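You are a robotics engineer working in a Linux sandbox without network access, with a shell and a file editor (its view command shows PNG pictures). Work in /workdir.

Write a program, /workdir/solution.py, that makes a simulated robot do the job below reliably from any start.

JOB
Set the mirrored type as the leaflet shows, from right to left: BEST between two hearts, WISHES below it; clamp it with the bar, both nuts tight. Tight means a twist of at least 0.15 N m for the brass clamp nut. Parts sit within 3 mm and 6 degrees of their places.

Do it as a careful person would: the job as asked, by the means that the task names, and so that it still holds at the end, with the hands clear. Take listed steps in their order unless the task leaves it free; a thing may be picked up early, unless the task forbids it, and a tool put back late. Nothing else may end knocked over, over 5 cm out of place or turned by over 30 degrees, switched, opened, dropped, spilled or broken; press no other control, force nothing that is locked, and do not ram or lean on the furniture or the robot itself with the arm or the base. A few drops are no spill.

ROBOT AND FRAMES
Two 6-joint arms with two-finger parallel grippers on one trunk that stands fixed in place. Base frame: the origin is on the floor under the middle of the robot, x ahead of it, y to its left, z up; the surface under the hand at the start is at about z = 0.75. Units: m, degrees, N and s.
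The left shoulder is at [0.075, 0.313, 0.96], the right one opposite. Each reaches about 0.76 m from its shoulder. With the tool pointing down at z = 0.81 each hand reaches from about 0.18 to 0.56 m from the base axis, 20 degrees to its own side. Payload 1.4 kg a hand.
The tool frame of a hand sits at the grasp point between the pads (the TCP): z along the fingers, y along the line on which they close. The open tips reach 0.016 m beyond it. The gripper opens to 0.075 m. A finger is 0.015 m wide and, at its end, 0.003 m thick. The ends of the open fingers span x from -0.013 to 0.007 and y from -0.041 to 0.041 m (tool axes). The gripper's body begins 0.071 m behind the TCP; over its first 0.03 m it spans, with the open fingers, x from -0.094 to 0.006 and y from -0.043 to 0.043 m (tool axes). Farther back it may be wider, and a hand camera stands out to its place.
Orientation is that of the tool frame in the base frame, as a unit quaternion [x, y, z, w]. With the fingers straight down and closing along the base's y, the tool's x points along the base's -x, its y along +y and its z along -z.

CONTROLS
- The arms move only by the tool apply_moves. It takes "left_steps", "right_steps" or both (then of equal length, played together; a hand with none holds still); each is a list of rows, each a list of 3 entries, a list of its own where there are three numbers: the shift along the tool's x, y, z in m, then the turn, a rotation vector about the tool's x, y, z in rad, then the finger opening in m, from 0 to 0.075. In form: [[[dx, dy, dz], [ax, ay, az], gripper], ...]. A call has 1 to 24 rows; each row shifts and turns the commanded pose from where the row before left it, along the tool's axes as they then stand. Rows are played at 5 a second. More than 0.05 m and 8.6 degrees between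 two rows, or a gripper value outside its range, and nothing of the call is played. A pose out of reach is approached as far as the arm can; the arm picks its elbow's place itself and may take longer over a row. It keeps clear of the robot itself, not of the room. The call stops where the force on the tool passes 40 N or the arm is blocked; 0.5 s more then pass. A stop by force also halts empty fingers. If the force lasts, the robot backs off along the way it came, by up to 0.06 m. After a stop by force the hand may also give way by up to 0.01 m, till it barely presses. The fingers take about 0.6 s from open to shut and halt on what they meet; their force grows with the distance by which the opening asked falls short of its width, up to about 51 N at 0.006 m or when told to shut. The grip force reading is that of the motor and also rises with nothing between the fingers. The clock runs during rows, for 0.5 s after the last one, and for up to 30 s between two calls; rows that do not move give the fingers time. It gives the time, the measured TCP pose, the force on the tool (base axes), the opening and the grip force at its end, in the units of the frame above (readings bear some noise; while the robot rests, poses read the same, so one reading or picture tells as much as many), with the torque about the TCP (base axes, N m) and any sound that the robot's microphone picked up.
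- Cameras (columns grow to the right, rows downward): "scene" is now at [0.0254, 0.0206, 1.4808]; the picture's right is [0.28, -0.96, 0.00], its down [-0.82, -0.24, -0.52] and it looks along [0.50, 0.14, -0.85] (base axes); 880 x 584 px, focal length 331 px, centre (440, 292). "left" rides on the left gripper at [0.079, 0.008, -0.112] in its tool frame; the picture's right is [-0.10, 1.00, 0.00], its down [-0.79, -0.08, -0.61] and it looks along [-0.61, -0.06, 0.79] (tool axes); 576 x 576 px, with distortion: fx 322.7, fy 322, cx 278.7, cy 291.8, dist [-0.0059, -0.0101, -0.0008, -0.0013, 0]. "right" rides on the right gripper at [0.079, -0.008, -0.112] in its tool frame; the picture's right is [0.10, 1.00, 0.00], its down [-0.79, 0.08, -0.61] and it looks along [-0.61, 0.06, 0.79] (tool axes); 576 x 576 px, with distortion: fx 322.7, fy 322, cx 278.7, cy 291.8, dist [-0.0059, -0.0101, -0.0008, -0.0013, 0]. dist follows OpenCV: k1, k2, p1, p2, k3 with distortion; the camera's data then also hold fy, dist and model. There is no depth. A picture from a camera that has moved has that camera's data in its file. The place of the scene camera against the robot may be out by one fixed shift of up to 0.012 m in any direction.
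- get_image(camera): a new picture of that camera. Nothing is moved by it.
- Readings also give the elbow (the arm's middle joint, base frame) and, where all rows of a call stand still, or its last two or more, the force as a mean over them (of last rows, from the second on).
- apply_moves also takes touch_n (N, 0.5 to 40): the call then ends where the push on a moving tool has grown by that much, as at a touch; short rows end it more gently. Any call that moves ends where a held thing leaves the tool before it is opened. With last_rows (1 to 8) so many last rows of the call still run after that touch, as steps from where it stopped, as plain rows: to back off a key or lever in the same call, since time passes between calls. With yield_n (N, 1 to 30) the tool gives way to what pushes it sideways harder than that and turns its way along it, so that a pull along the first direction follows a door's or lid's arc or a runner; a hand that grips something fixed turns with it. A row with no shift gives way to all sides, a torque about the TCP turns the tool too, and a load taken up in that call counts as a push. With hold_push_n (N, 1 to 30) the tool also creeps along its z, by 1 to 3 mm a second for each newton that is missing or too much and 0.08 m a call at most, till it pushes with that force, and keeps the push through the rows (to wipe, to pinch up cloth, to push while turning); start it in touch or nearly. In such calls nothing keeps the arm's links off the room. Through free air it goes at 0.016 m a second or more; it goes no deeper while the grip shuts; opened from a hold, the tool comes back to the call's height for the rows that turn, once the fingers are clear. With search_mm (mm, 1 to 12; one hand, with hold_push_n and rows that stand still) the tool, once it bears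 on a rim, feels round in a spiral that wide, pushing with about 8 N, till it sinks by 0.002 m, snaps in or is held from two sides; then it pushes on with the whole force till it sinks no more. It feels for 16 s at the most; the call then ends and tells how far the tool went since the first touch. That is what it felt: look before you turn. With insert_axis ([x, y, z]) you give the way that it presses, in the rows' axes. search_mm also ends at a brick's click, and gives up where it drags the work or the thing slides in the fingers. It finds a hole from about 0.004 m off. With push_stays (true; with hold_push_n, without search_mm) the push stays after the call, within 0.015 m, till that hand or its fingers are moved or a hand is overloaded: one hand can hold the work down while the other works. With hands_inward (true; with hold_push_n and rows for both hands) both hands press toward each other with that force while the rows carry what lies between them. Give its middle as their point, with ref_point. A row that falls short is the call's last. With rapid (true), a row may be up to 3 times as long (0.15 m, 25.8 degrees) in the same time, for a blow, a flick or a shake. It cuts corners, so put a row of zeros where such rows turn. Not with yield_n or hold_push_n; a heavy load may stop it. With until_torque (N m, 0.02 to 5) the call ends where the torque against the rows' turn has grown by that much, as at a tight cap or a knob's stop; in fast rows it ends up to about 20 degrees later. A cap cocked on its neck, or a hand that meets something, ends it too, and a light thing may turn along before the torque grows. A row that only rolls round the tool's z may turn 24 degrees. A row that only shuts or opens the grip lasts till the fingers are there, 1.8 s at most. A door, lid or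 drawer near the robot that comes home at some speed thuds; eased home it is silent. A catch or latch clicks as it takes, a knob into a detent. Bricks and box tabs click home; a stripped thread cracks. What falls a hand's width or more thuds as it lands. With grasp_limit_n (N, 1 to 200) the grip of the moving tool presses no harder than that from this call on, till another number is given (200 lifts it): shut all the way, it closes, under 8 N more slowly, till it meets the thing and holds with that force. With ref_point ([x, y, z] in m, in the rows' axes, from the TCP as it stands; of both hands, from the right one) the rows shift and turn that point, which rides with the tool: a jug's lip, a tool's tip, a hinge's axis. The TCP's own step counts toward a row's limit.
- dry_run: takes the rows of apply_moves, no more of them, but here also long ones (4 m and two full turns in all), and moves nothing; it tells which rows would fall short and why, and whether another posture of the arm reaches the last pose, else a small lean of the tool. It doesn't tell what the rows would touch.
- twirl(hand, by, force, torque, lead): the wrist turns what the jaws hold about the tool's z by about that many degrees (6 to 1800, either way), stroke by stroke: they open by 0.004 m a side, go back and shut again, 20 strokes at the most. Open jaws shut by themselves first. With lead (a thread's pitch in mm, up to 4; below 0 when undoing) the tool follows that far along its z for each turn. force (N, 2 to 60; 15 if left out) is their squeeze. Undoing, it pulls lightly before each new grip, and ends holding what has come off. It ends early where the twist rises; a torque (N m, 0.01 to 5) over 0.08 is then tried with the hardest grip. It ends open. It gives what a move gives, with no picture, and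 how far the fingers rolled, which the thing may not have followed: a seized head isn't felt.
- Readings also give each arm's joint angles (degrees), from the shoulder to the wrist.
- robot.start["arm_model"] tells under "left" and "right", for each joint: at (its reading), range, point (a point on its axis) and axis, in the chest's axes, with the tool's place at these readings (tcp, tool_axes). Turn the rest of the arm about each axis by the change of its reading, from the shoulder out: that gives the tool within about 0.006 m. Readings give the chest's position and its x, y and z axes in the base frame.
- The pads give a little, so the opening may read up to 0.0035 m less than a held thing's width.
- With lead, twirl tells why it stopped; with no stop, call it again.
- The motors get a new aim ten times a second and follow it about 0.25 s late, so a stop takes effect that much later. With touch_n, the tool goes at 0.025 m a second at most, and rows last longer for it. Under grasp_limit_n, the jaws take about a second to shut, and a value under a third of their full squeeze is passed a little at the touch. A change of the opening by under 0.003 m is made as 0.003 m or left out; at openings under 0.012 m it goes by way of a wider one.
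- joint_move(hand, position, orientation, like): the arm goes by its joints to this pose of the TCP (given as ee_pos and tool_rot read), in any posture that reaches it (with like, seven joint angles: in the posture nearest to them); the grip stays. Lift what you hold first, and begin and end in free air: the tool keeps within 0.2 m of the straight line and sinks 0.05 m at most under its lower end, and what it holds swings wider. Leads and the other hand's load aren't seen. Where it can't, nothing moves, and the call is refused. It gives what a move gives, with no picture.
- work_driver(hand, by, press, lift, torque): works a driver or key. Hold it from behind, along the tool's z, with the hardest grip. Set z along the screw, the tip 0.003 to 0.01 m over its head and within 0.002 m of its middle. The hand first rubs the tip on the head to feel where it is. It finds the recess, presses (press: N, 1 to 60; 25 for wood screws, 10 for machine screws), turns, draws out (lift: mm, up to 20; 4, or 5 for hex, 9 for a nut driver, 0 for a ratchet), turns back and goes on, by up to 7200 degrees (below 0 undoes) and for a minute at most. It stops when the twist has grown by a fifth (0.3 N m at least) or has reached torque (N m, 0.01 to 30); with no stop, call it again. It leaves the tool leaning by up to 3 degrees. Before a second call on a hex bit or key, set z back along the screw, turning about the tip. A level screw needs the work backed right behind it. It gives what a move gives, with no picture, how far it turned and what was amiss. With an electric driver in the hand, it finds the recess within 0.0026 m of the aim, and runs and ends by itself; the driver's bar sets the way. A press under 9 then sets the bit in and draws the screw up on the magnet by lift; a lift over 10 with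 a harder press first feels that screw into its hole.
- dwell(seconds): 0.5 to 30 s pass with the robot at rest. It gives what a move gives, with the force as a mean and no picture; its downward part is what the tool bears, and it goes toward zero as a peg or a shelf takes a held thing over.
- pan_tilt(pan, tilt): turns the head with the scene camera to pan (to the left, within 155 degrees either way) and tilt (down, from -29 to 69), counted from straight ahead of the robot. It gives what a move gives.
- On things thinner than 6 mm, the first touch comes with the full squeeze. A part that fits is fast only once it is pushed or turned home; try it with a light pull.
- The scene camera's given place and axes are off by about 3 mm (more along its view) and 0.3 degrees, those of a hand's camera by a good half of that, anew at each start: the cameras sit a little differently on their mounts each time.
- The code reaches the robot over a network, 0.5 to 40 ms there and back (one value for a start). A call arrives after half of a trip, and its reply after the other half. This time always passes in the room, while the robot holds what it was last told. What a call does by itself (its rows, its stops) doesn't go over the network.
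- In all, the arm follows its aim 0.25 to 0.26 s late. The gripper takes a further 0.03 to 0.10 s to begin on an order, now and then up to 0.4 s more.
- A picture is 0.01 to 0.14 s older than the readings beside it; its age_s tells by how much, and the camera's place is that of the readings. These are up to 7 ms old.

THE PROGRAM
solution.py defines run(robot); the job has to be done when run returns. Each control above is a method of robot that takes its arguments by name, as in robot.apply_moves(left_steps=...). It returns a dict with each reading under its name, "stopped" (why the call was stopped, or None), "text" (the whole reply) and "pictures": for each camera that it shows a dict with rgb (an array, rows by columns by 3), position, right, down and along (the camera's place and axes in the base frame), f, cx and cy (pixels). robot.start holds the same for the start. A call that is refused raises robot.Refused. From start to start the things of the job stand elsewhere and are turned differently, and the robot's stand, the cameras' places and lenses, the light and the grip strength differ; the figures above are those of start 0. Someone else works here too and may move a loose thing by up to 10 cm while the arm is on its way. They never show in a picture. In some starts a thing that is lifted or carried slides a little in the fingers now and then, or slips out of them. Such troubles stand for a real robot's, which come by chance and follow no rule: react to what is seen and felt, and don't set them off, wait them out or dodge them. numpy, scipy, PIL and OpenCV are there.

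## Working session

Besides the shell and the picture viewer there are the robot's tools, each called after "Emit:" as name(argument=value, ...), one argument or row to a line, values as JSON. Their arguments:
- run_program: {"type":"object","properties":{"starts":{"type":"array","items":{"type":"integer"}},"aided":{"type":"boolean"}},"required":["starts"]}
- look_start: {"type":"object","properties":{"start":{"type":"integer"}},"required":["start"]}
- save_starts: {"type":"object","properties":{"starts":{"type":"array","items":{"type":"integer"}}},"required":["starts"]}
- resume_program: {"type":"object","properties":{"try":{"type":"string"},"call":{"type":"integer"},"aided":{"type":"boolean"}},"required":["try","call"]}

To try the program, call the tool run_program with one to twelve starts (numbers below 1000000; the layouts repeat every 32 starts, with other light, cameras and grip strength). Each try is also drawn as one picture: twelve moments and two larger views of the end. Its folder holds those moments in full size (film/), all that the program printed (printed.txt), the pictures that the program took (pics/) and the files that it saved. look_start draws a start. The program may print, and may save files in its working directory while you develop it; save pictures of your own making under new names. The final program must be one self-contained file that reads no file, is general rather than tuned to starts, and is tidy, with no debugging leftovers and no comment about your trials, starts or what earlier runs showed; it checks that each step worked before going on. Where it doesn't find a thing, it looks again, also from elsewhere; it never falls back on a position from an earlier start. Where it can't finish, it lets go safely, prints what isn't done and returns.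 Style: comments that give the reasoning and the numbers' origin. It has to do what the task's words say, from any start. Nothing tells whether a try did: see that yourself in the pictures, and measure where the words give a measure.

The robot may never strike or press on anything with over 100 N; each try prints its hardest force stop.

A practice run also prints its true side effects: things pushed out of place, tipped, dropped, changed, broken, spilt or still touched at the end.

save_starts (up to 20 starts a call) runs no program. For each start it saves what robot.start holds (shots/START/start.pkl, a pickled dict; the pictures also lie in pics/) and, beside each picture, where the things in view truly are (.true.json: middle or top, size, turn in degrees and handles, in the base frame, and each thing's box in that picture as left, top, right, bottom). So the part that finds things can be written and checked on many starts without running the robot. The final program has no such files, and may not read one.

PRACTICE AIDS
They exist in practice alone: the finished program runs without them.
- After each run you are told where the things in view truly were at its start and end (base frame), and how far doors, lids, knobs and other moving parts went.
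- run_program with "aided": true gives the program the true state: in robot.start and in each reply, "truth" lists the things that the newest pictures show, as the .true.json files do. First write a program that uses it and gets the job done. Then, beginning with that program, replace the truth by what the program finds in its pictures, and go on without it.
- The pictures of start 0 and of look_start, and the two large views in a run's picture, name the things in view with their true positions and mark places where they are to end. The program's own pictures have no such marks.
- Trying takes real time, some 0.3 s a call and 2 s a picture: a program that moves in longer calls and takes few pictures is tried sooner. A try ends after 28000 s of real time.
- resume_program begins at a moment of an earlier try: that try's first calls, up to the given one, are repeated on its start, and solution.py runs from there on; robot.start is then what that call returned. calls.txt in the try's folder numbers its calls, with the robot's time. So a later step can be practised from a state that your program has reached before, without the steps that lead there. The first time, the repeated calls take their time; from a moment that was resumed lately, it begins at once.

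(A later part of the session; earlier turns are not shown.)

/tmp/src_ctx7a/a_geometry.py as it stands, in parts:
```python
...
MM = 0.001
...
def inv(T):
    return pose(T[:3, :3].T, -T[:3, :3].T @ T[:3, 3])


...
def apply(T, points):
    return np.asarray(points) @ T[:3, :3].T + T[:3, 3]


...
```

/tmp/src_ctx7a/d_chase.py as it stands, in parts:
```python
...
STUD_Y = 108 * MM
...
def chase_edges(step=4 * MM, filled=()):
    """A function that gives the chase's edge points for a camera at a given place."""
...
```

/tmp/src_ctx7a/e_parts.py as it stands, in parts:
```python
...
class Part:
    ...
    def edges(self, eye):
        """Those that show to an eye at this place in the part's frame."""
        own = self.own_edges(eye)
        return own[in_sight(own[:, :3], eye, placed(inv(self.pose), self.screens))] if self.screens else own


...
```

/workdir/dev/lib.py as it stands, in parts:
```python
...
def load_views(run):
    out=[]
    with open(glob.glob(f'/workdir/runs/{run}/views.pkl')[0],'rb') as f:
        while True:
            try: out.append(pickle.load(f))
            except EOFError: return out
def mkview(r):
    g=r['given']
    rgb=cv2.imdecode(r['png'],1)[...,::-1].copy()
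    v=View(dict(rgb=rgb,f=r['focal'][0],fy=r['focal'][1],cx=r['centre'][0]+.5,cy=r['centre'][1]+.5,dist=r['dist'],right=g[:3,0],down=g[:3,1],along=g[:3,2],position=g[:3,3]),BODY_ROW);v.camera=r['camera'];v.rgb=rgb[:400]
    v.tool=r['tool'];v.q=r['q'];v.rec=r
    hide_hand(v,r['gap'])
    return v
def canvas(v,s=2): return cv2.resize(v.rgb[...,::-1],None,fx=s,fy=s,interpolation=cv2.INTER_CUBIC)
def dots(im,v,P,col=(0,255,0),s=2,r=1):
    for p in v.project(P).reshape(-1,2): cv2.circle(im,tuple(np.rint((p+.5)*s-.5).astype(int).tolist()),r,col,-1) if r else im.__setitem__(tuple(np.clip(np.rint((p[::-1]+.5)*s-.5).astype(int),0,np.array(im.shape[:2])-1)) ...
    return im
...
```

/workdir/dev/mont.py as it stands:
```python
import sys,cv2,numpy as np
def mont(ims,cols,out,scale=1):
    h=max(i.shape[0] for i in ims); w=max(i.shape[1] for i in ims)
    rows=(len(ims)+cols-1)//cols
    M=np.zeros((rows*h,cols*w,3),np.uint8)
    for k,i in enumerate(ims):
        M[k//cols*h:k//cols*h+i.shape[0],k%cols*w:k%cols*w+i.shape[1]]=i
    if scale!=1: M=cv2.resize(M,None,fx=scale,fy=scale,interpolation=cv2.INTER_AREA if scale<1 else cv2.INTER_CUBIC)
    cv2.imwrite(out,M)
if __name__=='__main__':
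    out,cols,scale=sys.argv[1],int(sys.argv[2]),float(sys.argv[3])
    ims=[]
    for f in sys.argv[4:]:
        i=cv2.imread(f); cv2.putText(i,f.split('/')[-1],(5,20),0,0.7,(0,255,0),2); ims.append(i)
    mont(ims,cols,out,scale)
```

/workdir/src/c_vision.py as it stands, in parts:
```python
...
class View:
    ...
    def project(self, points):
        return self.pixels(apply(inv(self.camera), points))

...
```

```bash
cd /workdir && cat dev/t60.py; cat dev/lib.py; ls dev | tr '\n' ' '; grep -n "hover\|land \|held\|took\|## bar\|## nut\|FAIL\|press\|level" runs/028_start5/dev.txt | sed -n '/## bar/,$p' | cut -c1-220 | head -90
```

```text
from lib import *
# held views: truth vs prior grip
def held(run):
    R=load_views(run);C=pickle.load(open(f'/workdir/runs/{run}/C.pkl','rb'))['C']
    off=np.append(C[:2,3]-CH[np.argmin(np.linalg.norm(CH-C[:2,3],axis=1))],0)
    out=[];g=-1
    for i,r in enumerate(R):
        if r['grip'] is None: continue
        if R[i-1]['grip'] is None: g+=1
        kind,T,glyph=r['parts'][-1]
        c=apply(T,[0,-BAR_GRIP*MM,0]) if kind=='Bar' else T[:3,3]
        ts=[t for t in r['truth'] or [] if 'centre' in t and {'Block':'block','Nut':'nut','Bar':'bar'}[kind] in t['name']]
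        t=min(ts,key=lambda t:np.linalg.norm(t['centre']+off-c),default=None)
        if t is not None and np.linalg.norm(t['centre']+off-c)>.02: t=None
        out.append(dict(run=run,i=i,g=g,first=R[i-1]['grip'] is None,r=r,kind=kind,T=T,glyph=glyph,t=t,p=None if t is None else t['centre']+off))
    return out
if __name__=='__main__':
    H=[h for s in (0,1,2,3,7,9,10,14) for h in held('027_start%d'%s)]
    pickle.dump(H,open('/tmp/held.pkl','wb'))
    print(len(H),sum(h['t'] is not None for h in H));print(H[0]['t'])
    E=[]
    for h in H:
        if h['first'] and h['t'] is not None and h['kind']!='Bar':
            T=h['T'];tool=h['r']['tool']
            e=(h['p']-T[:3,3])@tool[:3,:3]*1000
            tilt=np.degrees(np.arccos(T[2,2]));tt=h['t']['tilt']
            if h['kind']=='Nut': tilt,tt=min(tilt,180-tilt),min(tt,180-tt)
            E.append([*e,tt-tilt,h['kind']=='Nut'])
    E=np.array(E)
    for k in (0,1):
        e=E[E[:,4]==k,:4];print(len(e),'mean',e.mean(0),'sd',e.std(0),'p95',np.percentile(np.abs(e),95,0),'max',np.abs(e).max(0))
import glob as _g
for _f in sorted(_g.glob('/workdir/src/*.py')): exec(compile(open(_f).read(),_f,'exec'))
import pickle,json,sys,time,glob,os
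from mont import mont
np.set_printoptions(precision=2,suppress=True,linewidth=170)
def load_views(run):
    out=[]
    with open(glob.glob(f'/workdir/runs/{run}/views.pkl')[0],'rb') as f:
        while True:
            try: out.append(pickle.load(f))
            except EOFError: return out
def mkview(r):
    g=r['given']
    rgb=cv2.imdecode(r['png'],1)[...,::-1].copy()
    v=View(dict(rgb=rgb,f=r['focal'][0],fy=r['focal'][1],cx=r['centre'][0]+.5,cy=r['centre'][1]+.5,dist=r['dist'],right=g[:3,0],down=g[:3,1],along=g[:3,2],position=g[:3,3]),BODY_ROW);v.camera=r['camera'];v.rgb=rgb[:400]
    v.tool=r['tool'];v.q=r['q'];v.rec=r
    hide_hand(v,r['gap'])
    return v
def canvas(v,s=2): return cv2.resize(v.rgb[...,::-1],None,fx=s,fy=s,interpolation=cv2.INTER_CUBIC)
def dots(im,v,P,col=(0,255,0),s=2,r=1):
    for p in v.project(P).reshape(-1,2): cv2.circle(im,tuple(np.rint((p+.5)*s-.5).astype(int).tolist()),r,col,-1) if r else im.__setitem__(tuple(np.clip(np.rint((p[::-1]+.5)*s-.5).astype(int),0,np.array(im.shape[:2])-1)),col)
    return im
def load_all(path):
    out=[]
    with open(path,'rb') as f:
        while True:
            try: out.append(pickle.load(f))
            except EOFError: return out
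CH=np.array([(.455,.04),(.505,.04),(.505,-.01),(.505,-.11),(.505,.09),(.455,.09),(.555,-.06)])
def dataset(run):
    R=load_views(run);C=pickle.load(open(f'/workdir/runs/{run}/C.pkl','rb'))['C']
    off=np.append(C[:2,3]-CH[np.argmin(np.linalg.norm(CH-C[:2,3],axis=1))],0)
    T={}
    s=int(run.split('start')[1])%32
    ts=[t for c in ('scene','left','right') for t in json.load(open(f'/workdir/shots/{s}/pics/000_{c}.true.json'))['things']]+[t for r in R for t in r['truth'] or []]
    for t in ts:
        if 'size' in t and ('block' in t['name'] or 'nut' in t['name']):
            t=dict(t);t['p']=np.array(t['centre'])+off;t['short']=t['name'].replace(' type block','').replace('letter ','').replace('brass clamp ','')
            if not any(u['name']==t['name'] and np.linalg.norm(u['p']-t['p'])<.004 for u in T.values()): T[len(T)]=t
    return [r for r in R if r['tag']=='survey'],C,list(T.values())
SURVEYS=['014_start%d'%s for s in (0,1,2,3,4,5,6,7,8,10,13,14)]
def dbg(*a): pass
build.py cache cache.stamp devlog.py ed.py glyph_means.pkl ins.py ins2.py keep.sh lib.py mont.py show.py sum.sh survey.py t1.py t10.py t11.py t12.py t13.py t14.py t15.py t16.py t17.py t18.py t19.py t2.py t20.py t21.py t22.py t23.py t24.py t25.py t26.py t27.py t28.py t29.py t3.py t30.py t31.py t32.py t33.py t34.py t35.py t36.py t37.py t38.py t39.py t4.py t40.py t41.py t42.py t43.py t44.py t45.py t46.py t47.py t48.py t49.py t5.py t50.py t51.py t52.py t53.py t54.py t55.py t56.py t6.py t60.py t61.py t62.py t63.py t64.py t65.py t66.py t67.py t68.py t69.py t7.py t70.py t71.py t8.py t9.py x_bar.py x_collect.py x_common.py x_dry.py x_grip.py x_hyst.py x_ins.py x_ins2.py x_ins3.py x_main.py x_nut.py x_osc.py x_stiff.py x_survey.py x_survey2.py 235:## bar left cost 1.65 at [96. 92.  0.] up [-0. -0.  1.] z [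 0.34  0.   -0.94] w 19.2 home t=719
237:   took 0.88 [ 2.73  1.75 -0.04] 0.1 0.0189
238:   held 0.7204115705688218
240:   hover [ 0.49 -1.13 25.4 ] [ 1.3   1.03 55.87] [-8.11 -0.19  0.23] 0.0186 [([2, 5, 40], 8, -90.0)]
241:   land [ 0.31 -0.87 25.01] [ 0.5   1.7  58.27] [-8.86 -0.16  0.06] 0.0186 [([1, 5, 42], 9, -90.0)]
242:   held 0.7878745098039218
244:   hover [-0.74  0.12 26.95] [-1.16  2.32 57.7 ] [-8.19 -0.   -0.11] 0.0186 [([0, 5, 40], 8, -90.0)]
245:   land [-0.66 -0.03 26.27] [-0.34  2.65 60.2 ] [-9.04  0.66  0.03] 0.0186 [([0, 5, 42], 9, -90.0)]
246:   held 0.7783798772034072
248:   hover [-0.8  -1.89 23.56] [-0.7   0.14 53.1 ] [-7.86  0.16  0.02] 0.0186 [([-1, 3, 36], 8, -90.0)]
249:   land [-1.98 -2.01 13.63] [-1.96 -0.02 42.89] [-7.79  0.4  -0.02] 0.0186 [([-2, 2, 26], 8, -90.0)]
250:   level [-1.91 -3.22  8.1 ] [-2.75 -3.03 17.14] [-2.4   0.72 -0.24] 0.0186 [([-1, 2, 23], 9, -90.0)]
251:   press [-2.   -3.03  7.81] [-1.4  -2.92 14.68] [-1.82  0.89  0.15] 0.0186 [([0, 2, 23], 9, -90.0)]
252:   held 0.7555058823529416
254:   hover [-3.33 -1.33 16.49] [-5.33  0.48 44.33] [-7.4   0.54 -0.57] 0.0186 [([-3, 5, 32], 11, -91.0)]
255:   land [-3.5  -0.21 16.72] [-5.48  1.86 46.46] [-7.91  0.52 -0.56] 0.0186 [([-4, 6, 33], 11, -91.0)]
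256:   level [-1.63 -0.22 22.35] [ 0.15  0.52 40.21] [-4.75  0.93  0.43] 0.0186 [([-1, 6, 34], 8, -89.0)]
257:   press [-1.75  0.12 22.55] [-0.18  0.57 36.41] [-3.68  1.34  0.37] 0.0186 [([-1, 5, 33], 7, -89.0)]
258:   held 0.7975294117647067
260:   hover [ 3.55  1.22 28.5 ] [ 4.97  3.7  61.08] [-8.68  0.24  0.36] 0.0186 [([3, 11, 46], 11, -90.0)]
261:   land [ 3.57  1.37 28.01] [ 5.09  4.05 61.9 ] [-9.03 -0.08  0.41] 0.0186 [([4, 11, 47], 12, -90.0)]
262:   held 0.8093998811645874
264:   hover [-1.29  0.56 26.99] [-0.6   2.77 57.75] [-8.19  0.16  0.17] 0.0186 [([-2, 8, 45], 11, -90.0)]
265:   land [-1.75 -0.76 25.98] [-2.52  1.63 57.99] [-8.52 -0.08 -0.2 ] 0.0186 [([-3, 8, 46], 12, -90.0)]
266:   FAIL: the bar didn't go over its stud
280:## bar left cost 2.70 at [-180.   58.  -17.] up [-0. -0.  1.] z [ 0.  0. -1.] w 19.2 home t=829
282:   took 0.80 [ 0.83  1.18 -0.44] 0.0 0.0186
283:   held 0.7105720638770975
285:   hover [ 0.06  0.3  23.77] [-0.38  2.45 54.16] [-8.09  0.27 -0.13] 0.0186 [([0, 7, 31], 2, -90.0)]
286:   land [ 0.3  -0.21 22.06] [ 0.45  2.35 55.16] [-8.82  0.18  0.02] 0.0186 [([1, 7, 32], 4, -90.0)]
287:   held 0.7045239539114618
289:   hover [ 0.41 -0.99 23.8 ] [ 0.6   0.98 52.94] [-7.75 -0.2   0.06] 0.0186 [([0, 4, 32], 3, -90.0)]
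290:   land [-0.03 -0.37 21.54] [ 0.58  1.95 53.12] [-8.41  0.11  0.15] 0.0186 [([0, 4, 31], 3, -90.0)]
291:   held 0.7131797048716397
293:   hover [ 0.5  -0.83 25.59] [ 1.45  1.3  55.78] [-8.03 -0.15  0.26] 0.0186 [([0, 3, 34], 3, -90.0)]
294:   land [ 0.16 -2.15 21.2 ] [ 0.2  -0.02 51.41] [-8.04 -0.15  0.02] 0.0186 [([0, 3, 31], 3, -90.0)]
295:   held 0.729185364867597
297:   hover [ 0.22  1.26 24.19] [-0.77  3.28 53.6 ] [-7.83 -0.08 -0.26] 0.0186 [([0, 6, 33], 3, -90.0)]
298:   land [-0.82  0.45 20.32] [-1.48  2.76 51.87] [-8.4  -0.01 -0.18] 0.0186 [([-1, 6, 31], 4, -90.0)]
299:   held 0.7241115827774413
301:   hover [ 2.9   0.04 24.94] [ 3.03  2.24 55.71] [-8.19 -0.07  0.04] 0.0186 [([3, 5, 35], 3, -90.0)]
302:   land [ 3.08 -0.21 20.74] [ 3.11  2.03 51.8 ] [-8.27 -0.31  0.03] 0.0186 [([4, 5, 32], 4, -90.0)]
303:   held 0.7116595916717204
305:   hover [-3.42  1.06 22.44] [-2.74  2.99 51.18] [-7.65  0.41  0.15] 0.0186 [([-3, 5, 31], 3, -90.0)]
306:   land [-0.1  -0.56 21.07] [-1.21  1.66 51.93] [-8.21 -0.33 -0.27] 0.0186 [([0, 5, 32], 4, -90.0)]
307:   FAIL: the bar didn't go over its stud
321:## bar left cost 2.36 at [-151.    5.  -16.] up [-0. -0.  1.] z [ 0.17  0.   -0.98] w 19.2 home t=929
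323:   took 0.85 [ 0.82  1.78 -2.57] 0.1 0.0186
324:   held 0.753778047301395
326:   hover [-0.33  1.13 23.85] [-0.32  3.17 53.41] [-7.87  0.    0.  ] 0.0186 [([-1, 8, 38], 7, -90.0)]
327:   land [-0.97 -0.51 23.39] [-1.26  1.88 55.4 ] [-8.52  0.15 -0.09] 0.0186 [([0, 9, 39], 8, -90.0)]
328:   held 0.7702567212451994
330:   hover [-0.48  0.67 23.78] [-0.04  2.79 53.95] [-8.03  0.15  0.11] 0.0186 [([0, 9, 38], 7, -90.0)]
331:   land [-0.48  0.78 23.08] [-0.34  2.89 53.21] [-8.02  0.14  0.03] 0.0186 [([0, 9, 38], 7, -90.0)]
332:   held 0.7826965837881548
334:   hover [ 1.07 -2.59 24.77] [ 0.63 -0.59 54.08] [-7.8  -0.36 -0.09] 0.0186 [([1, 6, 38], 7, -90.0)]
335:   land [ 0.92 -2.28 24.09] [ 0.78 -0.29 53.35] [-7.79 -0.19 -0.02] 0.0186 [([1, 6, 38], 7, -90.0)]
336:   held 0.7872084091368511
338:   hover [-0.03  1.49 24.35] [-0.17  3.69 55.14] [-8.19  0.   -0.04] 0.0186 [([-1, 9, 38], 7, -90.0)]
339:   land [-0.79 -0.06 23.53] [-0.92  2.29 55.3 ] [-8.46  0.09 -0.04] 0.0186 [([0, 9, 39], 8, -90.0)]
340:   held 0.7754760460885388
342:   hover [ 3.19  1.44 24.  ] [ 3.46  3.35 52.66] [-7.62 -0.46  0.1 ] 0.0186 [([3, 9, 37], 7, -90.0)]
343:   land [ 2.53  0.78 23.69] [ 2.8   2.82 53.25] [-7.87 -0.22  0.09] 0.0186 [([3, 9, 38], 7, -90.0)]
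344:   held 0.7193895290074794
346:   hover [-1.37 -0.28 24.46] [-0.76  1.82 54.47] [-7.99 -0.15  0.17] 0.0186 [([-1, 6, 38], 7, -90.0)]
347:   land [-2.96 -1.85 13.7 ] [-4.16  0.38 44.64] [-8.23  0.37 -0.34] 0.0186 [([-3, 5, 28], 7, -91.0)]
348:   level [-2.5  -2.93  7.34] [-4.68 -2.68 17.42] [-2.67  0.48 -0.59] 0.0186 [([-2, 5, 27], 11, -90.0)]
349:   press [-2.59 -2.58  7.15] [-4.21 -2.49 12.97] [-1.54  0.68 -0.44] 0.0186 [([-2, 5, 27], 11, -90.0)]
350:   FAIL: the bar didn't go over its stud
364:## bar left cost 2.33 at [-149.   -4.  -16.] up [-0. -0.  1.] z [ 0.17  0.   -0.98] w 19.2 home t=1035
366:   took 0.84 [ 1.18  1.71 -2.27] 0.3 0.0186
367:   held 0.7827931172468992
369:   hover [-0.89 -0.49 25.03] [-1.04  1.75 56.11] [-8.27  0.02 -0.04] 0.0186 [([-4, 8, 38], 7, -90.0)]
370:   land [-1.06 -0.32 24.04] [-0.3   1.98 55.46] [-8.36  0.13  0.19] 0.0186 [([-3, 8, 38], 7, -89.0)]
371:   held 0.7600080032012807
373:   hover [ 0.44  0.22 24.6 ] [ 0.59  2.31 54.53] [-7.96  0.11  0.03] 0.0186 [([-2, 9, 37], 7, -89.0)]
374:   land [ 0.19 -0.02 24.16] [ 0.01  2.42 56.52] [-8.62 -0.07 -0.04] 0.0186 [([-2, 9, 39], 7, -89.0)]
375:   held 0.7853781512605044
377:   hover [ 0.17 -2.4  25.24] [ 0.53 -0.37 54.83] [-7.87  0.01  0.1 ] 0.0186 [([-2, 6, 37], 6, -89.0)]
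378:   land [ 0.54 -1.69 24.92] [ 0.28  0.56 56.01] [-8.28 -0.1  -0.06] 0.0186 [([-2, 6, 38], 7, -90.0)]
379:   held 0.7870708283313329
381:   hover [-0.39  2.25 24.7 ] [-0.4   4.47 55.59] [-8.22  0.17 -0.01] 0.0186 [([-3, 10, 37], 7, -90.0)]
382:   land [-0.51  1.13 23.91] [-1.43  3.22 53.87] [-7.97  0.4  -0.27] 0.0186 [([-3, 10, 37], 7, -90.0)]
383:   held 0.7926450580232096
385:   hover [ 3.01 -0.43 24.86] [ 2.19  1.49 53.58] [-7.64 -0.16 -0.21] 0.0186 [([1, 8, 37], 6, -90.0)]
386:   land [ 3.05  0.14 23.65] [ 3.73  2.32 54.21] [-8.13 -0.3   0.2 ] 0.0186 [([1, 8, 38], 7, -89.0)]
387:   held 0.785634253701481
389:   hover [-0.04 -0.03 24.83] [ 0.12  2.03 54.59] [-7.92 -0.44  0.07] 0.0186 [([-3, 8, 37], 6, -90.0)]
390:   land [-0.08 -0.08 24.39] [ 0.07  2.3  56.34] [-8.51 -0.21  0.06] 0.0186 [([-3, 7, 38], 7, -89.0)]
391:   FAIL: the bar didn't go over its stud
```

```bash
cd /workdir/dev && cat show.py; python3 show.py 028_start5 | tr '\n' ' ' | cut -c1-3000
```

```text
from lib import *
# show.py run i,j,k [crop]  -> /tmp/a.png ; without indices lists tags
R=load_views(sys.argv[1])
if len(sys.argv)<3:
    last=None
    for i,r in enumerate(R):
        if (r['tag'],r['hand'])!=last: print(i,r['tag'],r['hand'][0],end=' | ');last=(r['tag'],r['hand'])
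    print(len(R));sys.exit()
idx=[]
for a in sys.argv[2].split(','):
    idx+=list(range(int(a.split(':')[0]),int(a.split(':')[1]))) if ':' in a else [int(a)]
mode=sys.argv[3] if len(sys.argv)>3 else 'top'
ims=[]
for i in idx:
    r=R[i];v=mkview(r);s=2 if mode=='zoom' else 1;im=canvas(v,s)
    for kind,T,glyph in r.get('parts',[]) if mode!='raw' else []:
        p=globals()[kind](T);p.glyph=glyph;E=p.edges(apply(inv(T),v.camera[:3,3]));P=apply(T,E[:,:3])
        if (apply(inv(v.camera),P)[:,2]>.03).all(): dots(im,v,P[v.sees(v.project(P),1)|(s==2)],(0,255,0),s,0)
    im=im[130*2:330*2,180*2:380*2] if mode=='zoom' else cv2.resize(im[:390],None,fx=.7,fy=.7,interpolation=cv2.INTER_AREA)
    cv2.putText(im,'%d %s'%(i,r['tag']),(3,14),0,.5,(0,255,255),1);ims.append(im)
while len(ims)%4 and len(ims)>4: ims.append(0*ims[0])
cv2.imwrite('/tmp/a.png',np.vstack([np.hstack(ims[k:k+4]) for k in range(0,len(ims),4)]))
0 survey l | 3 survey r | 18 survey l | 30 take r | 32 put r | 34 take r | 36 set0 r | 38 proof r | 39 take r | 41 set1 r | 43 proof r | 44 take l | 46 set2 l | 48 proof l | 49 take r | 51 set3 r | 53 proof r | 54 take l | 56 put l | 58 take l | 60 set4 l | 62 proof l | 63 take l | 65 set5 l | 67 proof l | 68 take l | 70 put l | 72 take l | 74 put l | 75 survey l | 78 survey r | 81 take l | 84 put l | 86 take r | 88 set6 r | 90 proof r | 91 take r | 93 set7 r | 95 proof r | 96 take r | 98 put r | 100 take r | 102 set8 r | 104 proof r | 105 take r | 107 put r | 109 take r | 111 set9 r | 113 proof r | 114 take l | 116 set10 l | 118 proof l | 119 survey l | 131 survey r | 143 take l | 144 survey l | 149 take l | 151 set11 l | 153 proof l | 154 survey l | 157 survey r | 160 take l | 162 bar l | 170 survey l | 173 survey r | 179 survey l | 182 take l | 184 bar l | 192 survey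 l | 195 survey r | 201 survey l | 204 take l | 206 bar l | 214 survey l | 217 survey r | 223 survey l | 226 take l | 228 bar l | 236 survey l | 239 survey r | 245 survey l | 248 take l | 250 bar l | 258 survey l | 261 survey r | 267 survey l | 270 take l | 272 bar l | 280 survey l | 283 survey r | 289 survey l | 292 take l | 294 bar l | 296 survey l | 298 survey r | 300 take r | 302 nut r | 303 turn r | 305 survey r | 308 survey l | 314 survey r | 317 turn r | 319 take r | 321 put r | 323 take l | 325 nut l | 326 turn l | 330 turn r | 331 
```

```bash
cd /workdir/dev && cat > t72.py <<'E'
from lib import *
R=load_views(sys.argv[1]);ims=[]
for i in map(int,sys.argv[2].split(',')):
    r=R[i];v=mkview(r);s=4;im=canvas(v,s)
    kind,T,glyph=r['parts'][-1]
    p=globals()[kind](T);E=p.edges(apply(inv(T),v.camera[:3,3]));P=apply(T,E[:,:3])
    dots(im,v,P,(0,255,0),s,1)
    c=v.project(apply(T,[0,.01,0]) if kind=='Bar' else T[:3,3])*s
    x,y=int(c[0]),int(c[1]);im=im[max(0,y-300):y+300,x-250:x+250];im=cv2.resize(im,(500,600));cv2.putText(im,str(i),(3,14),0,.5,(0,255,255),1);ims.append(im)
cv2.imwrite('/tmp/a.png',np.hstack(ims))
E
python3 t72.py 028_start5 161,163,207,229
```

```text
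(no output)
```

View /tmp/a.png

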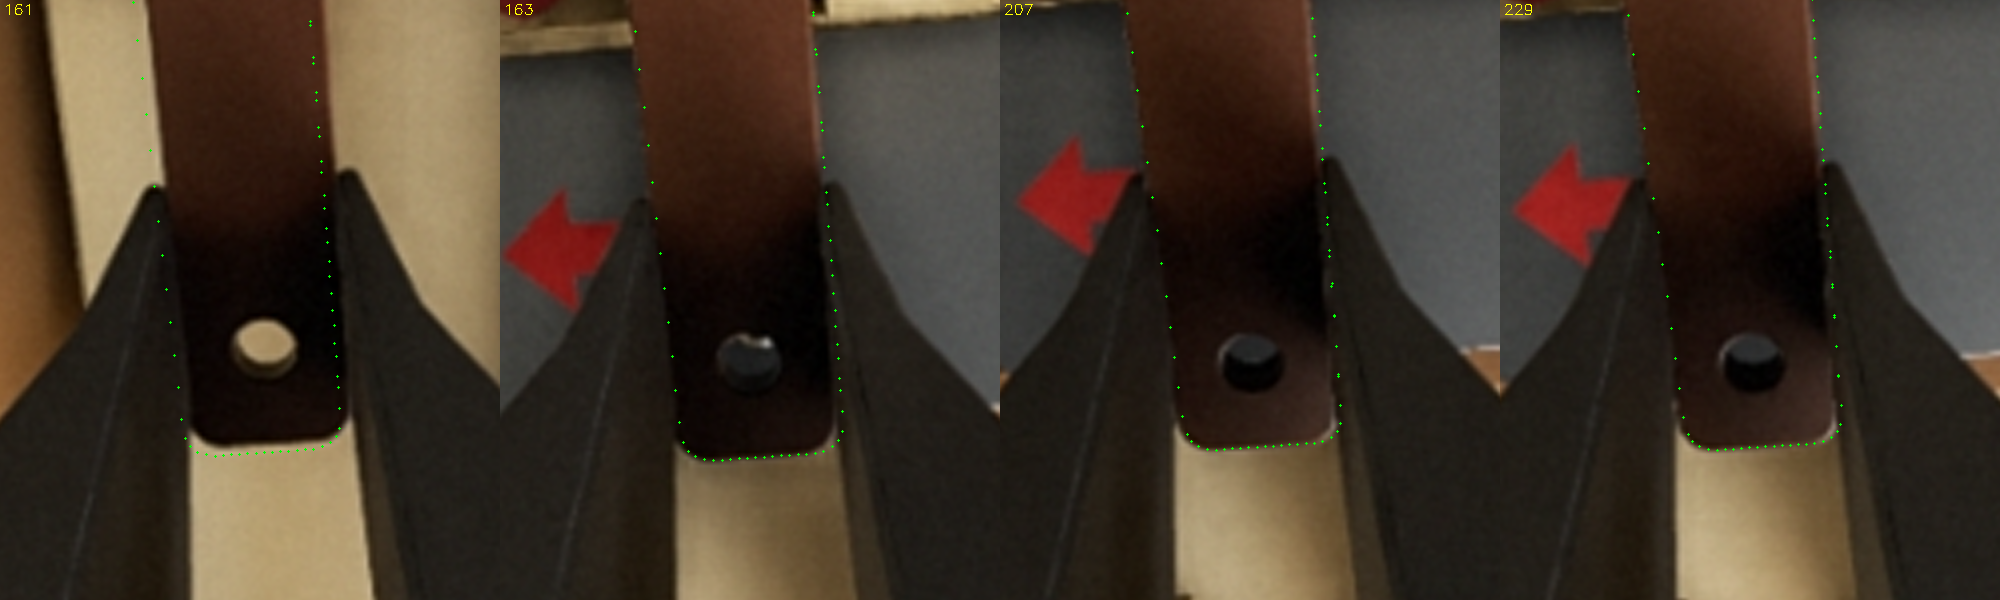

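```bash
cd /workdir/dev && cat > t73.py <<'E'
from lib import *
R=load_views(sys.argv[1]);ims=[]
for i in map(int,sys.argv[2].split(',')):
    r=R[i];v=mkview(r);s=2;im=canvas(v,s)
    kind,T,glyph=r['parts'][-1]
    S=R[i+1]['seen']
    E=chase_edges(2.5*MM,list(range(12)))(apply(inv(S),v.camera[:3,3]))
    dots(im,v,apply(S,E[:,:3]),(0,255,0),s,1)
    for y in(-1,1): dots(im,v,apply(S,[[0,y*STUD_Y,z*MM] for z in range(0,22,3)]),(255,0,255),s,1)
    im=im[:780,130:1030];cv2.putText(im,str(i),(3,14),0,.5,(0,255,255),1);ims.append(im)
cv2.imwrite('/tmp/a.png',np.hstack(ims))
E
python3 t73.py 028_start5 163,207; sed -n 235,266p ../runs/028_start5/dev.txt | grep chase;  sed -n 321,350p ../runs/028_start5/dev.txt | grep chase; cat ../src/d_chase.py
```

```text
   chase [-1.83 -0.17  0.01] 0.83 529 1
   chase [-2.19 -1.17 -0.39] 0.81 531 1
   chase [-1.43  0.22 -0.08] 0.80 543 1
   chase [-1.12  2.54  2.23] 0.75 599 1
   chase [-3.84  1.63  0.27] 0.79 498 3
   chase [-3.59  1.8   0.6 ] 0.80 494 1
   chase [-1.7   3.8   0.27] 0.79 475 1
   chase [-2.26  2.87  0.7 ] 0.80 467 1
   chase [-2.71  2.12  0.35] 0.80 483 1
   chase [-1.98  3.87  0.19] 0.80 479 1
   chase [-2.91  1.99  0.21] 0.76 456 1
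   chase [-2.01  2.51  0.41] 0.79 445 1
# ---------------------------------------------------------------- the chase
# Sizes were measured in close pictures. The chase's frame lies in the middle of its top face,
# x along the red arrow (the letters' up), y to the left.

DESK_Z, BOARD_Z, CHASE_Z, STUD_TOP_Z, TYPE_TOP_Z = 0.750, 0.759, 0.771, 0.792, 0.795
DESK_FRONT = -255 * MM
CHASE_HALF = np.array([45, 125]) * MM
POCKET_HALF = np.array([15.3, 10.35]) * MM
POCKETS = [np.array([x, (k - 2.5) * 24, 0]) * MM for x in (22, -22) for k in range(6)]
TEXT = ["heart", "B", "E", "S", "T", "heart", "W", "I", "S", "H", "E", "S"]   # as POCKETS: from the right
STUD_Y = 108 * MM
ARROW = np.array([[19.25, 94.45, 0], [27, 94.45, 0], [27, 88.5, 0], [38, 98, 0],
                  [27, 107.5, 0], [27, 101.55, 0], [19.25, 101.55, 0]]) * MM


def chase_edges(step=4 * MM, filled=()):
    """A function that gives the chase's edge points for a camera at a given place."""
    fixed = [edge_points(ARROW, REDDER, step / 2, trim=1 * MM)]
    fixed += [edge_points(rectangle(*POCKET_HALF, 0, *place[:2]), DARKER, step, trim=2 * MM)
              for k, place in enumerate(POCKETS) if k not in filled]
    rim = rectangle(*CHASE_HALF, 0)
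    sides = [(a, np.cross(unit(b - a), EZ), edge_points([a, b], GREYER, step, False, 8 * MM))
             for a, b in zip(rim, np.roll(rim, -1, 0))]

    def visible(eye):
        # A side that faces the camera is as grey as the top, so its upper edge doesn't show.
        return np.concatenate(fixed + [points for a, out, points in sides if (eye - a) @ out < 0])
    return visible


def search_picture(view, guesses, reach, coarse=chase_edges(10 * MM)):
    """The three poses, each a guess shifted by up to reach pixels, in which these edges fit best."""
    maps = edge_maps(view, (DARKER, GREYER, REDDER), 1)
    found = []
    for guess in guesses:
        scores, shifts = shift_scores(view, maps, guess, coarse(apply(inv(guess), view.camera[:3, 3])), reach, 2)
        down, right = np.unravel_index(scores.argmax(), scores.shape)
        found.append((scores.max(), moved_in_picture(view, guess, shifts[[right, down]])))
    return [T for _, T in sorted(found, key=lambda f: -f[0])[:3]]
```

View /tmp/a.png

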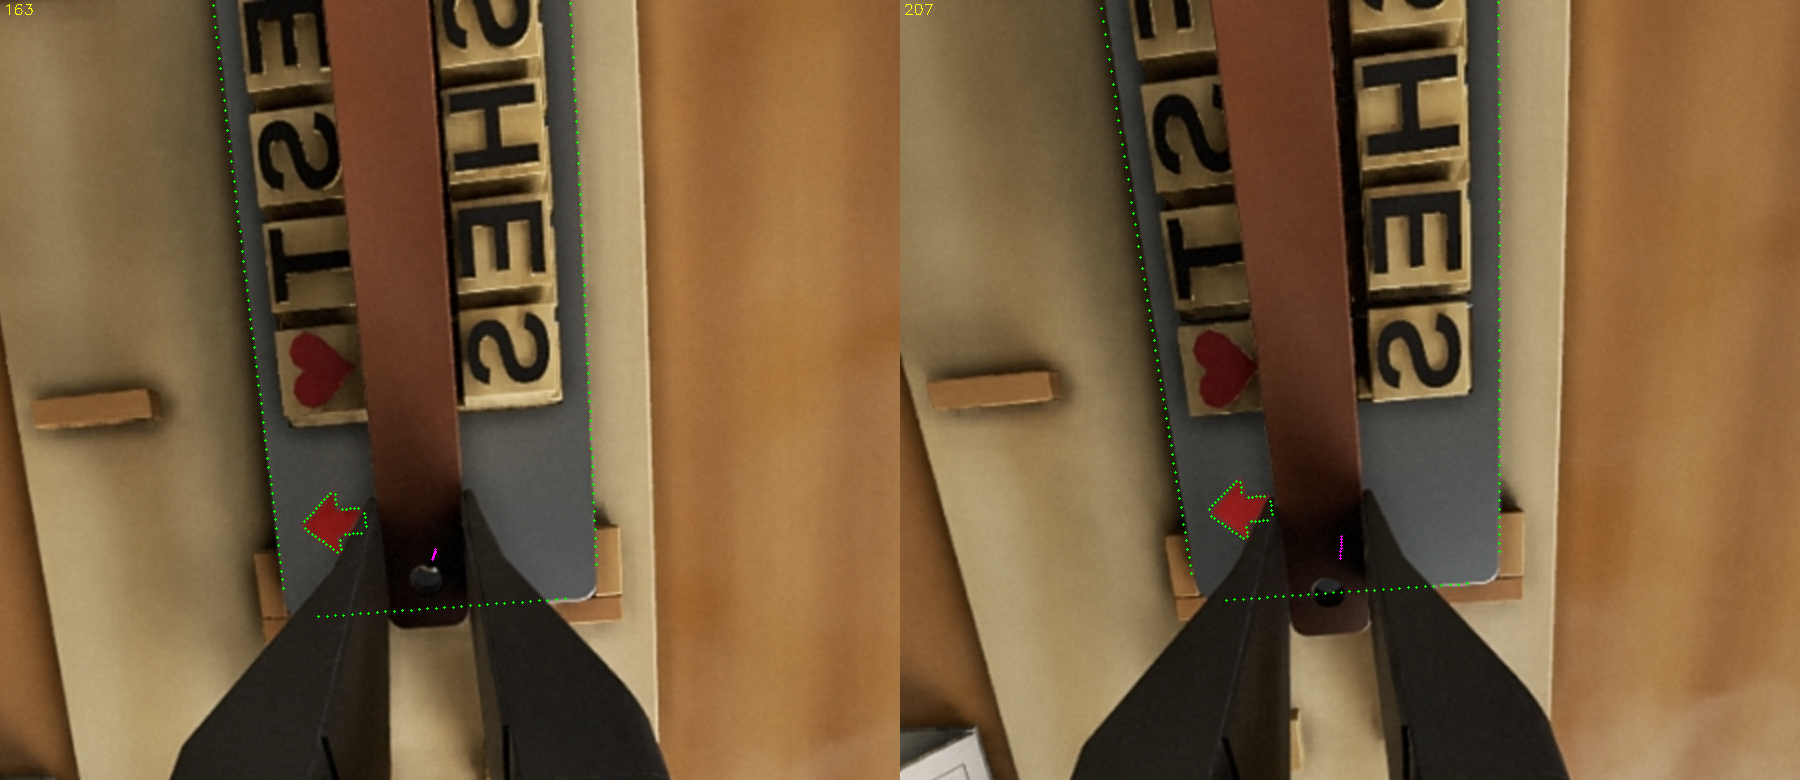

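```bash
cd /workdir && for d in runs/027_start* runs/028_start*; do echo "== $d"; sed -n '/## bar/,$p' $d/dev.txt | awk '/## bar/{print} /hover|land|level|press /{print} /## nut/{exit}' | cut -c1-150 | head -8; done 2>/dev/null | grep -v "^   level" | head -120
```

```text
== runs/027_start0
## bar left cost 1.77 at [99. 93. -0.] up [0. 0. 1.] z [ 0.34 -0.   -0.94] w 19.2 home t=749
   hover [ 0.59  0.08 24.96] [ 1.11  2.52 57.28] [-8.61 -0.03  0.14] 0.0188 [([1, 1, 39], 5, -90.0)]
   land [-0.96  0.13 15.08] [-0.55  2.19 44.81] [-7.91 -0.01  0.11] 0.0188 [([0, 2, 27], 5, -89.0)]
   press [-1.42  0.19  1.25] [-1.52  0.21  4.07] [-0.75  0.18 -0.03] 0.0188 [([-1, 1, 6], 1, -90.0)]
== runs/027_start1
## bar left cost 1.62 at [97. 92.  0.] up [ 0. -0.  1.] z [ 0.35 -0.   -0.94] w 19.2 home t=649
   hover [ 1.72 -1.24 25.03] [ 0.39  1.25 57.69] [-8.7  -0.33 -0.33] 0.0186 [([0, 3, 38], 5, -90.0)]
   land [ 0.74  0.09 20.67] [ 1.55  2.26 51.2 ] [-8.12 -0.19  0.23] 0.0186 [([1, 4, 33], 4, -89.0)]
   hover [-0.56 -0.21 23.52] [-0.25  1.82 53.1 ] [-7.87  0.03  0.08] 0.0186 [([-2, 2, 35], 4, -89.0)]
   land [ 0.7  -0.79 20.09] [ 0.43  1.41 50.86] [-8.19 -0.14 -0.06] 0.0186 [([-1, 1, 33], 4, -90.0)]
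   hover [-0.32 -2.61 23.36] [-0.73 -0.66 52.25] [-7.69 -0.08 -0.1 ] 0.0186 [([-2, -1, 35], 4, -90.0)]
   land [ 0.85 -1.78 20.61] [ 1.39  0.43 51.37] [-8.19 -0.2   0.16] 0.0186 [([-1, -1, 33], 4, -90.0)]
   hover [-0.62  3.7  22.29] [-0.05  5.67 51.42] [-7.75  0.21  0.14] 0.0186 [([-2, 6, 33], 4, -89.0)]
== runs/027_start10
== runs/027_start14
## bar right cost 2.00 at [ 97. -92.  -0.] up [-0. -0.  1.] z [ 0.5   0.14 -0.86] w 19.2 home t=1001
## bar right cost 1.98 at [ 96. -92.   1.] up [-0.  0.  1.] z [ 0.49  0.14 -0.86] w 19.2 home t=1041
   hover [-0.83  0.78 21.69] [-0.56 -1.4  52.27] [-8.14 -0.63 -0.03] 0.0189 [([-1, 0, 41], 10, -90.0)]
   land [-0.54 -0.16 16.94] [-0.37 -2.29 47.21] [-8.06  0.12 -0.05] 0.0189 [([-1, -1, 36], 9, -90.0)]
   press [-1.95  0.43  1.41] [-2.55  0.43  2.44] [-0.27 -0.07  0.16] 0.0189 [([-1, 1, 7], 4, -90.0)]
== runs/027_start2
== runs/027_start3
## bar left cost 1.99 at [98. 90.  0.] up [ 0. -0.  1.] z [ 0.34 -0.21 -0.92] w 19.2 home t=1662
   hover [ 2.61 -3.12 29.36] [ 1.7  -0.16 64.99] [-9.5  -0.44 -0.21] 0.0188 [([1, -6, 31], 5, -91.0)]
   land [ 0.26 -3.79 16.34] [ 1.09 -1.02 50.79] [-9.18  0.21  0.2 ] 0.0186 [([1, -6, 25], 1, -90.0)]
   press [ 0.73 -3.26 16.67] [ 1.43 -3.21 21.4 ] [-1.26 -0.08  0.19] 0.0186 [([2, -7, 25], 0, -90.0)]
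   hover [-0.02 -0.22 25.66] [ 0.03  1.92 55.99] [-8.07 -0.16  0.03] 0.0186 [([-1, -1, 44], 6, -90.0)]
   land [-0.51  0.75 18.13] [-1.64  2.89 48.41] [-8.06 -0.01 -0.3 ] 0.0186 [([-1, 0, 37], 6, -90.0)]
== runs/027_start7
## bar left cost 1.62 at [97. 91.  0.] up [ 0. -0.  1.] z [ 0.34 -0.   -0.94] w 19.2 home t=836
   hover [-1.01 -0.14 23.64] [-1.73  2.26 55.69] [-8.53  0.14 -0.2 ] 0.0187 [([-1, 2, 38], 5, -90.0)]
   land [-0.41  0.51 13.22] [-0.77  2.6  43.16] [-7.97  0.05 -0.1 ] 0.0187 [([-1, 1, 26], 4, -90.0)]
   press [0.16 0.31 0.94] [0.84 0.31 1.19] [-0.07  0.46  0.18] 0.0187 [([0, 0, 6], 0, -90.0)]
== runs/027_start9
## bar right cost 1.79 at [ 97. -92.   1.] up [0. 0. 1.] z [ 0.34  0.14 -0.93] w 19.2 home t=614
   hover [ 0.06  0.07 23.36] [-1.35 -2.11 53.92] [-8.13 -0.14  0.38] 0.0193 [([0, -5, 45], 14, -90.0)]
   land [ 1.66  0.89 21.65] [ 2.48 -1.38 52.9 ] [-8.32  0.25 -0.24] 0.0193 [([2, -4, 44], 14, -90.0)]
   hover [-0.43  0.4  24.05] [-0.64 -1.82 54.9 ] [-8.21  0.    0.05] 0.0193 [([-1, -4, 46], 14, -90.0)]
   land [ 1.21  0.86 21.16] [ 1.39 -1.18 50.78] [-7.88  0.31 -0.07] 0.0193 [([1, -3, 43], 13, -90.0)]
   hover [-0.   -0.9  22.93] [-0.2  -2.82 51.67] [-7.65  0.23  0.04] 0.0193 [([0, -6, 43], 13, -90.0)]
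   land [ 1.26 -2.36 21.93] [ 0.46 -4.55 52.57] [-8.15  0.26  0.19] 0.0193 [([0, -7, 43], 13, -90.0)]
   hover [ 0.73  1.29 24.43] [ 1.05 -0.83 54.63] [-8.03  0.23 -0.1 ] 0.0192 [([0, -3, 45], 12, -90.0)]
== runs/028_start10
## bar left cost 4.39 at [98. 93.  0.] up [ 0. -0.  1.] z [ 0.34 -0.14 -0.93] w 19.2 home t=1261
   hover [-0.79  0.44 22.14] [-1.47  2.48 51.76] [-7.88  0.61 -0.22] 0.0197 [([-5, 3, 46], 17, -91.0)]
   land [ 1.83  0.24 17.23] [ 0.99  2.34 47.23] [-7.98 -0.62 -0.18] 0.0197 [([-2, 3, 42], 16, -90.0)]
   press [ 2.23 -0.59  7.84] [ 1.09 -0.57 11.04] [-0.85 -0.73 -0.3 ] 0.0197 [([0, 1, 20], 13, -90.0)]
   hover [ 0.81 -0.72 25.26] [ 0.64  1.69 57.44] [-8.57 -0.31 -0.02] 0.0197 [([-2, 2, 50], 15, -90.0)]
   land [-0.06  0.08 16.66] [-0.23  2.09 46.06] [-7.82 -0.09 -0.04] 0.0197 [([-2, 3, 41], 15, -90.0)]
== runs/028_start11
## bar right cost 3.12 at [ 97. -93.  -0.] up [-0.  0.  1.] z [ 0.5   0.07 -0.86] w 19.2 home t=799
   hover [-0.4   0.67 24.69] [-0.55 -1.44 54.85] [-8.03 -0.14  0.05] 0.0189 [([0, -1, 42], 9, -90.0)]
   land [-2.64  0.78 12.77] [-1.94 -1.25 42.34] [-7.87 -0.7  -0.14] 0.0189 [([-2, -1, 30], 9, -90.0)]
   press [-3.33  2.14  3.62] [-2.23  2.03 10.3 ] [-1.77 -1.06 -0.28] 0.0186 [([0, -1, 23], 9, -91.0)]
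== runs/028_start12
## bar left cost 1.62 at [98. 93.  0.] up [ 0. -0.  1.] z [ 0.34 -0.   -0.94] w 19.2 home t=804
   hover [-0.92  0.94 23.85] [-1.12  3.07 54.1 ] [-8.05  0.41 -0.08] 0.0186 [([-2, 4, 39], 8, -91.0)]
   land [-1.11 -1.33 23.03] [-1.83  1.08 55.16] [-8.55  0.22 -0.21] 0.0186 [([-1, 4, 40], 9, -90.0)]
   hover [ 0.82 -0.33 24.03] [ 0.15  1.73 53.78] [-7.91 -0.14 -0.17] 0.0186 [([0, 4, 40], 8, -91.0)]
   land [ 0.97 -0.29 22.72] [ 1.49  1.89 53.34] [-8.15 -0.01  0.14] 0.0186 [([0, 4, 40], 8, -90.0)]
   hover [-0.74 -2.93 25.56] [-1.12 -0.79 55.89] [-8.07  0.05 -0.1 ] 0.0186 [([-1, 2, 39], 8, -90.0)]
   land [-1.74 -1.33 11.59] [-1.39  0.64 40.68] [-7.74  0.57  0.05] 0.0186 [([-2, 2, 25], 8, -90.0)]
== runs/028_start13
## bar left cost 1.64 at [98. 93.  0.] up [ 0. -0.  1.] z [ 0.34 -0.   -0.94] w 19.2 home t=633
   hover [ 0.01 -0.98 26.34] [-0.07  1.41 58.37] [-8.53  0.15 -0.03] 0.0187 [([0, 3, 41], 9, -90.0)]
   land [-2.35 -1.54 11.77] [-3.03  0.63 42.31] [-8.13  0.03 -0.18] 0.0187 [([-1, 2, 26], 8, -90.0)]
   press [-2.28 -2.81  5.07] [-4.08 -2.75  9.94] [-1.29  0.67 -0.49] 0.0187 [([-1, 1, 8], 2, -90.0)]
== runs/028_start14
## bar right cost 4.38 at [ 98. -91.   0.] up [-0.  0.  1.] z [ 0.5   0.14 -0.86] w 19.2 home t=747
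   hover [ 0.59  0.02 24.09] [ 0.24 -1.96 53.33] [-7.78 -0.    0.09] 0.0192 [([0, 0, 42], 9, -90.0)]
   land [ 1.51  0.41 22.42] [ 1.4  -2.09 55.18] [-8.72  0.39  0.  ] 0.0192 [([2, -1, 43], 10, -90.0)]
   hover [-0.56 -0.25 23.4 ] [-0.55 -2.52 54.67] [-8.32 -0.62  0.04] 0.0192 [([-1, 0, 43], 10, -90.0)]
   land [-0.86 -1.82 12.78] [-0.82 -3.49 39.55] [-7.12 -0.14 -0.  ] 0.0192 [([-1, 0, 30], 9, -90.0)]
   press [-1.06 -1.5   2.64] [-1.16 -1.5   2.07] [ 0.15 -0.37  0.02] 0.0192 [([-1, 1, 8], 4, -90.0)]
== runs/028_start18
== runs/028_start2
## bar left cost 1.62 at [97. 92.  0.] up [ 0. -0.  1.] z [ 0.34 -0.   -0.94] w 19.2 home t=805
   hover [-0.73  0.48 23.9 ] [-0.44  2.54 53.64] [-7.91  0.06  0.07] 0.0187 [([0, 4, 39], 8, -89.0)]
   land [-1.47 -1.06 12.86] [-2.23  1.13 43.54] [-8.16  0.42 -0.23] 0.0187 [([-1, 2, 29], 8, -90.0)]
   press [-0.64 -1.13  3.91] [-0.8  -1.11  6.76] [-0.76  0.2  -0.04] 0.0187 [([0, 1, 13], 4, -90.0)]
== runs/028_start22
== runs/028_start24
## bar left cost 1.55 at [98. 92. -0.] up [ 0. -0.  1.] z [ 0.34 -0.   -0.94] w 19.2 home t=790
   hover [ 1.79 -0.41 25.52] [ 1.41  1.64 55.19] [-7.9  -0.11 -0.1 ] 0.0187 [([1, 2, 44], 8, -90.0)]
   land [-0.72  0.65 13.1 ] [-1.39  2.66 42.44] [-7.81 -0.21 -0.16] 0.0187 [([-2, 2, 32], 8, -90.0)]
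   press [-1.63 -0.12  0.69] [-1.94 -0.11  2.17] [-0.39 -0.03 -0.08] 0.0187 [([-1, 1, 7], 1, -90.0)]
== runs/028_start4
== runs/028_start5
## bar left cost 1.65 at [96. 92.  0.] up [-0. -0.  1.] z [ 0.34  0.   -0.94] w 19.2 home t=719
   hover [ 0.49 -1.13 25.4 ] [ 1.3   1.03 55.87] [-8.11 -0.19  0.23] 0.0186 [([2, 5, 40], 8, -90.0)]
   land [ 0.31 -0.87 25.01] [ 0.5   1.7  58.27] [-8.86 -0.16  0.06] 0.0186 [([1, 5, 42], 9, -90.0)]
   hover [-0.74  0.12 26.95] [-1.16  2.32 57.7 ] [-8.19 -0.   -0.11] 0.0186 [([0, 5, 40], 8, -90.0)]
   land [-0.66 -0.03 26.27] [-0.34  2.65 60.2 ] [-9.04  0.66  0.03] 0.0186 [([0, 5, 42], 9, -90.0)]
   hover [-0.8  -1.89 23.56] [-0.7   0.14 53.1 ] [-7.86  0.16  0.02] 0.0186 [([-1, 3, 36], 8, -90.0)]
   land [-1.98 -2.01 13.63] [-1.96 -0.02 42.89] [-7.79  0.4  -0.02] 0.0186 [([-2, 2, 26], 8, -90.0)]
== runs/028_start8
## bar right cost 3.54 at [ 98. -94.   0.] up [-0.  0.  1.] z [ 0.5   0.07 -0.86] w 19.2 home t=702
## bar right cost 3.53 at [ 97. -93.   0.] up [-0.  0.  1.] z [ 0.5   0.07 -0.86] w 19.2 home t=743
   hover [-0.95  0.16 20.73] [-0.71 -2.16 52.3 ] [-8.41 -0.29 -0.04] 0.019 [([0, -1, 41], 9, -90.0)]
   land [-1.07  0.05 17.99] [-1.15 -1.96 47.4 ] [-7.82  0.16  0.01] 0.019 [([1, -2, 39], 8, -90.0)]
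   press [ 2.22  2.67 18.36] [ 1.15  2.48 27.23] [-2.36  0.86  0.26] 0.019 [([4, 1, 31], 3, -90.0)]
   hover [ 0.37  0.43 24.16] [ 0.54 -1.86 55.5 ] [-8.34  0.02 -0.05] 0.019 [([1, -2, 45], 8, -90.0)]
   land [-0.62 -1.22 16.43] [ 0.27 -3.29 46.22] [-7.93 -0.27 -0.22] 0.019 [([0, -1, 37], 8, -90.0)]
```

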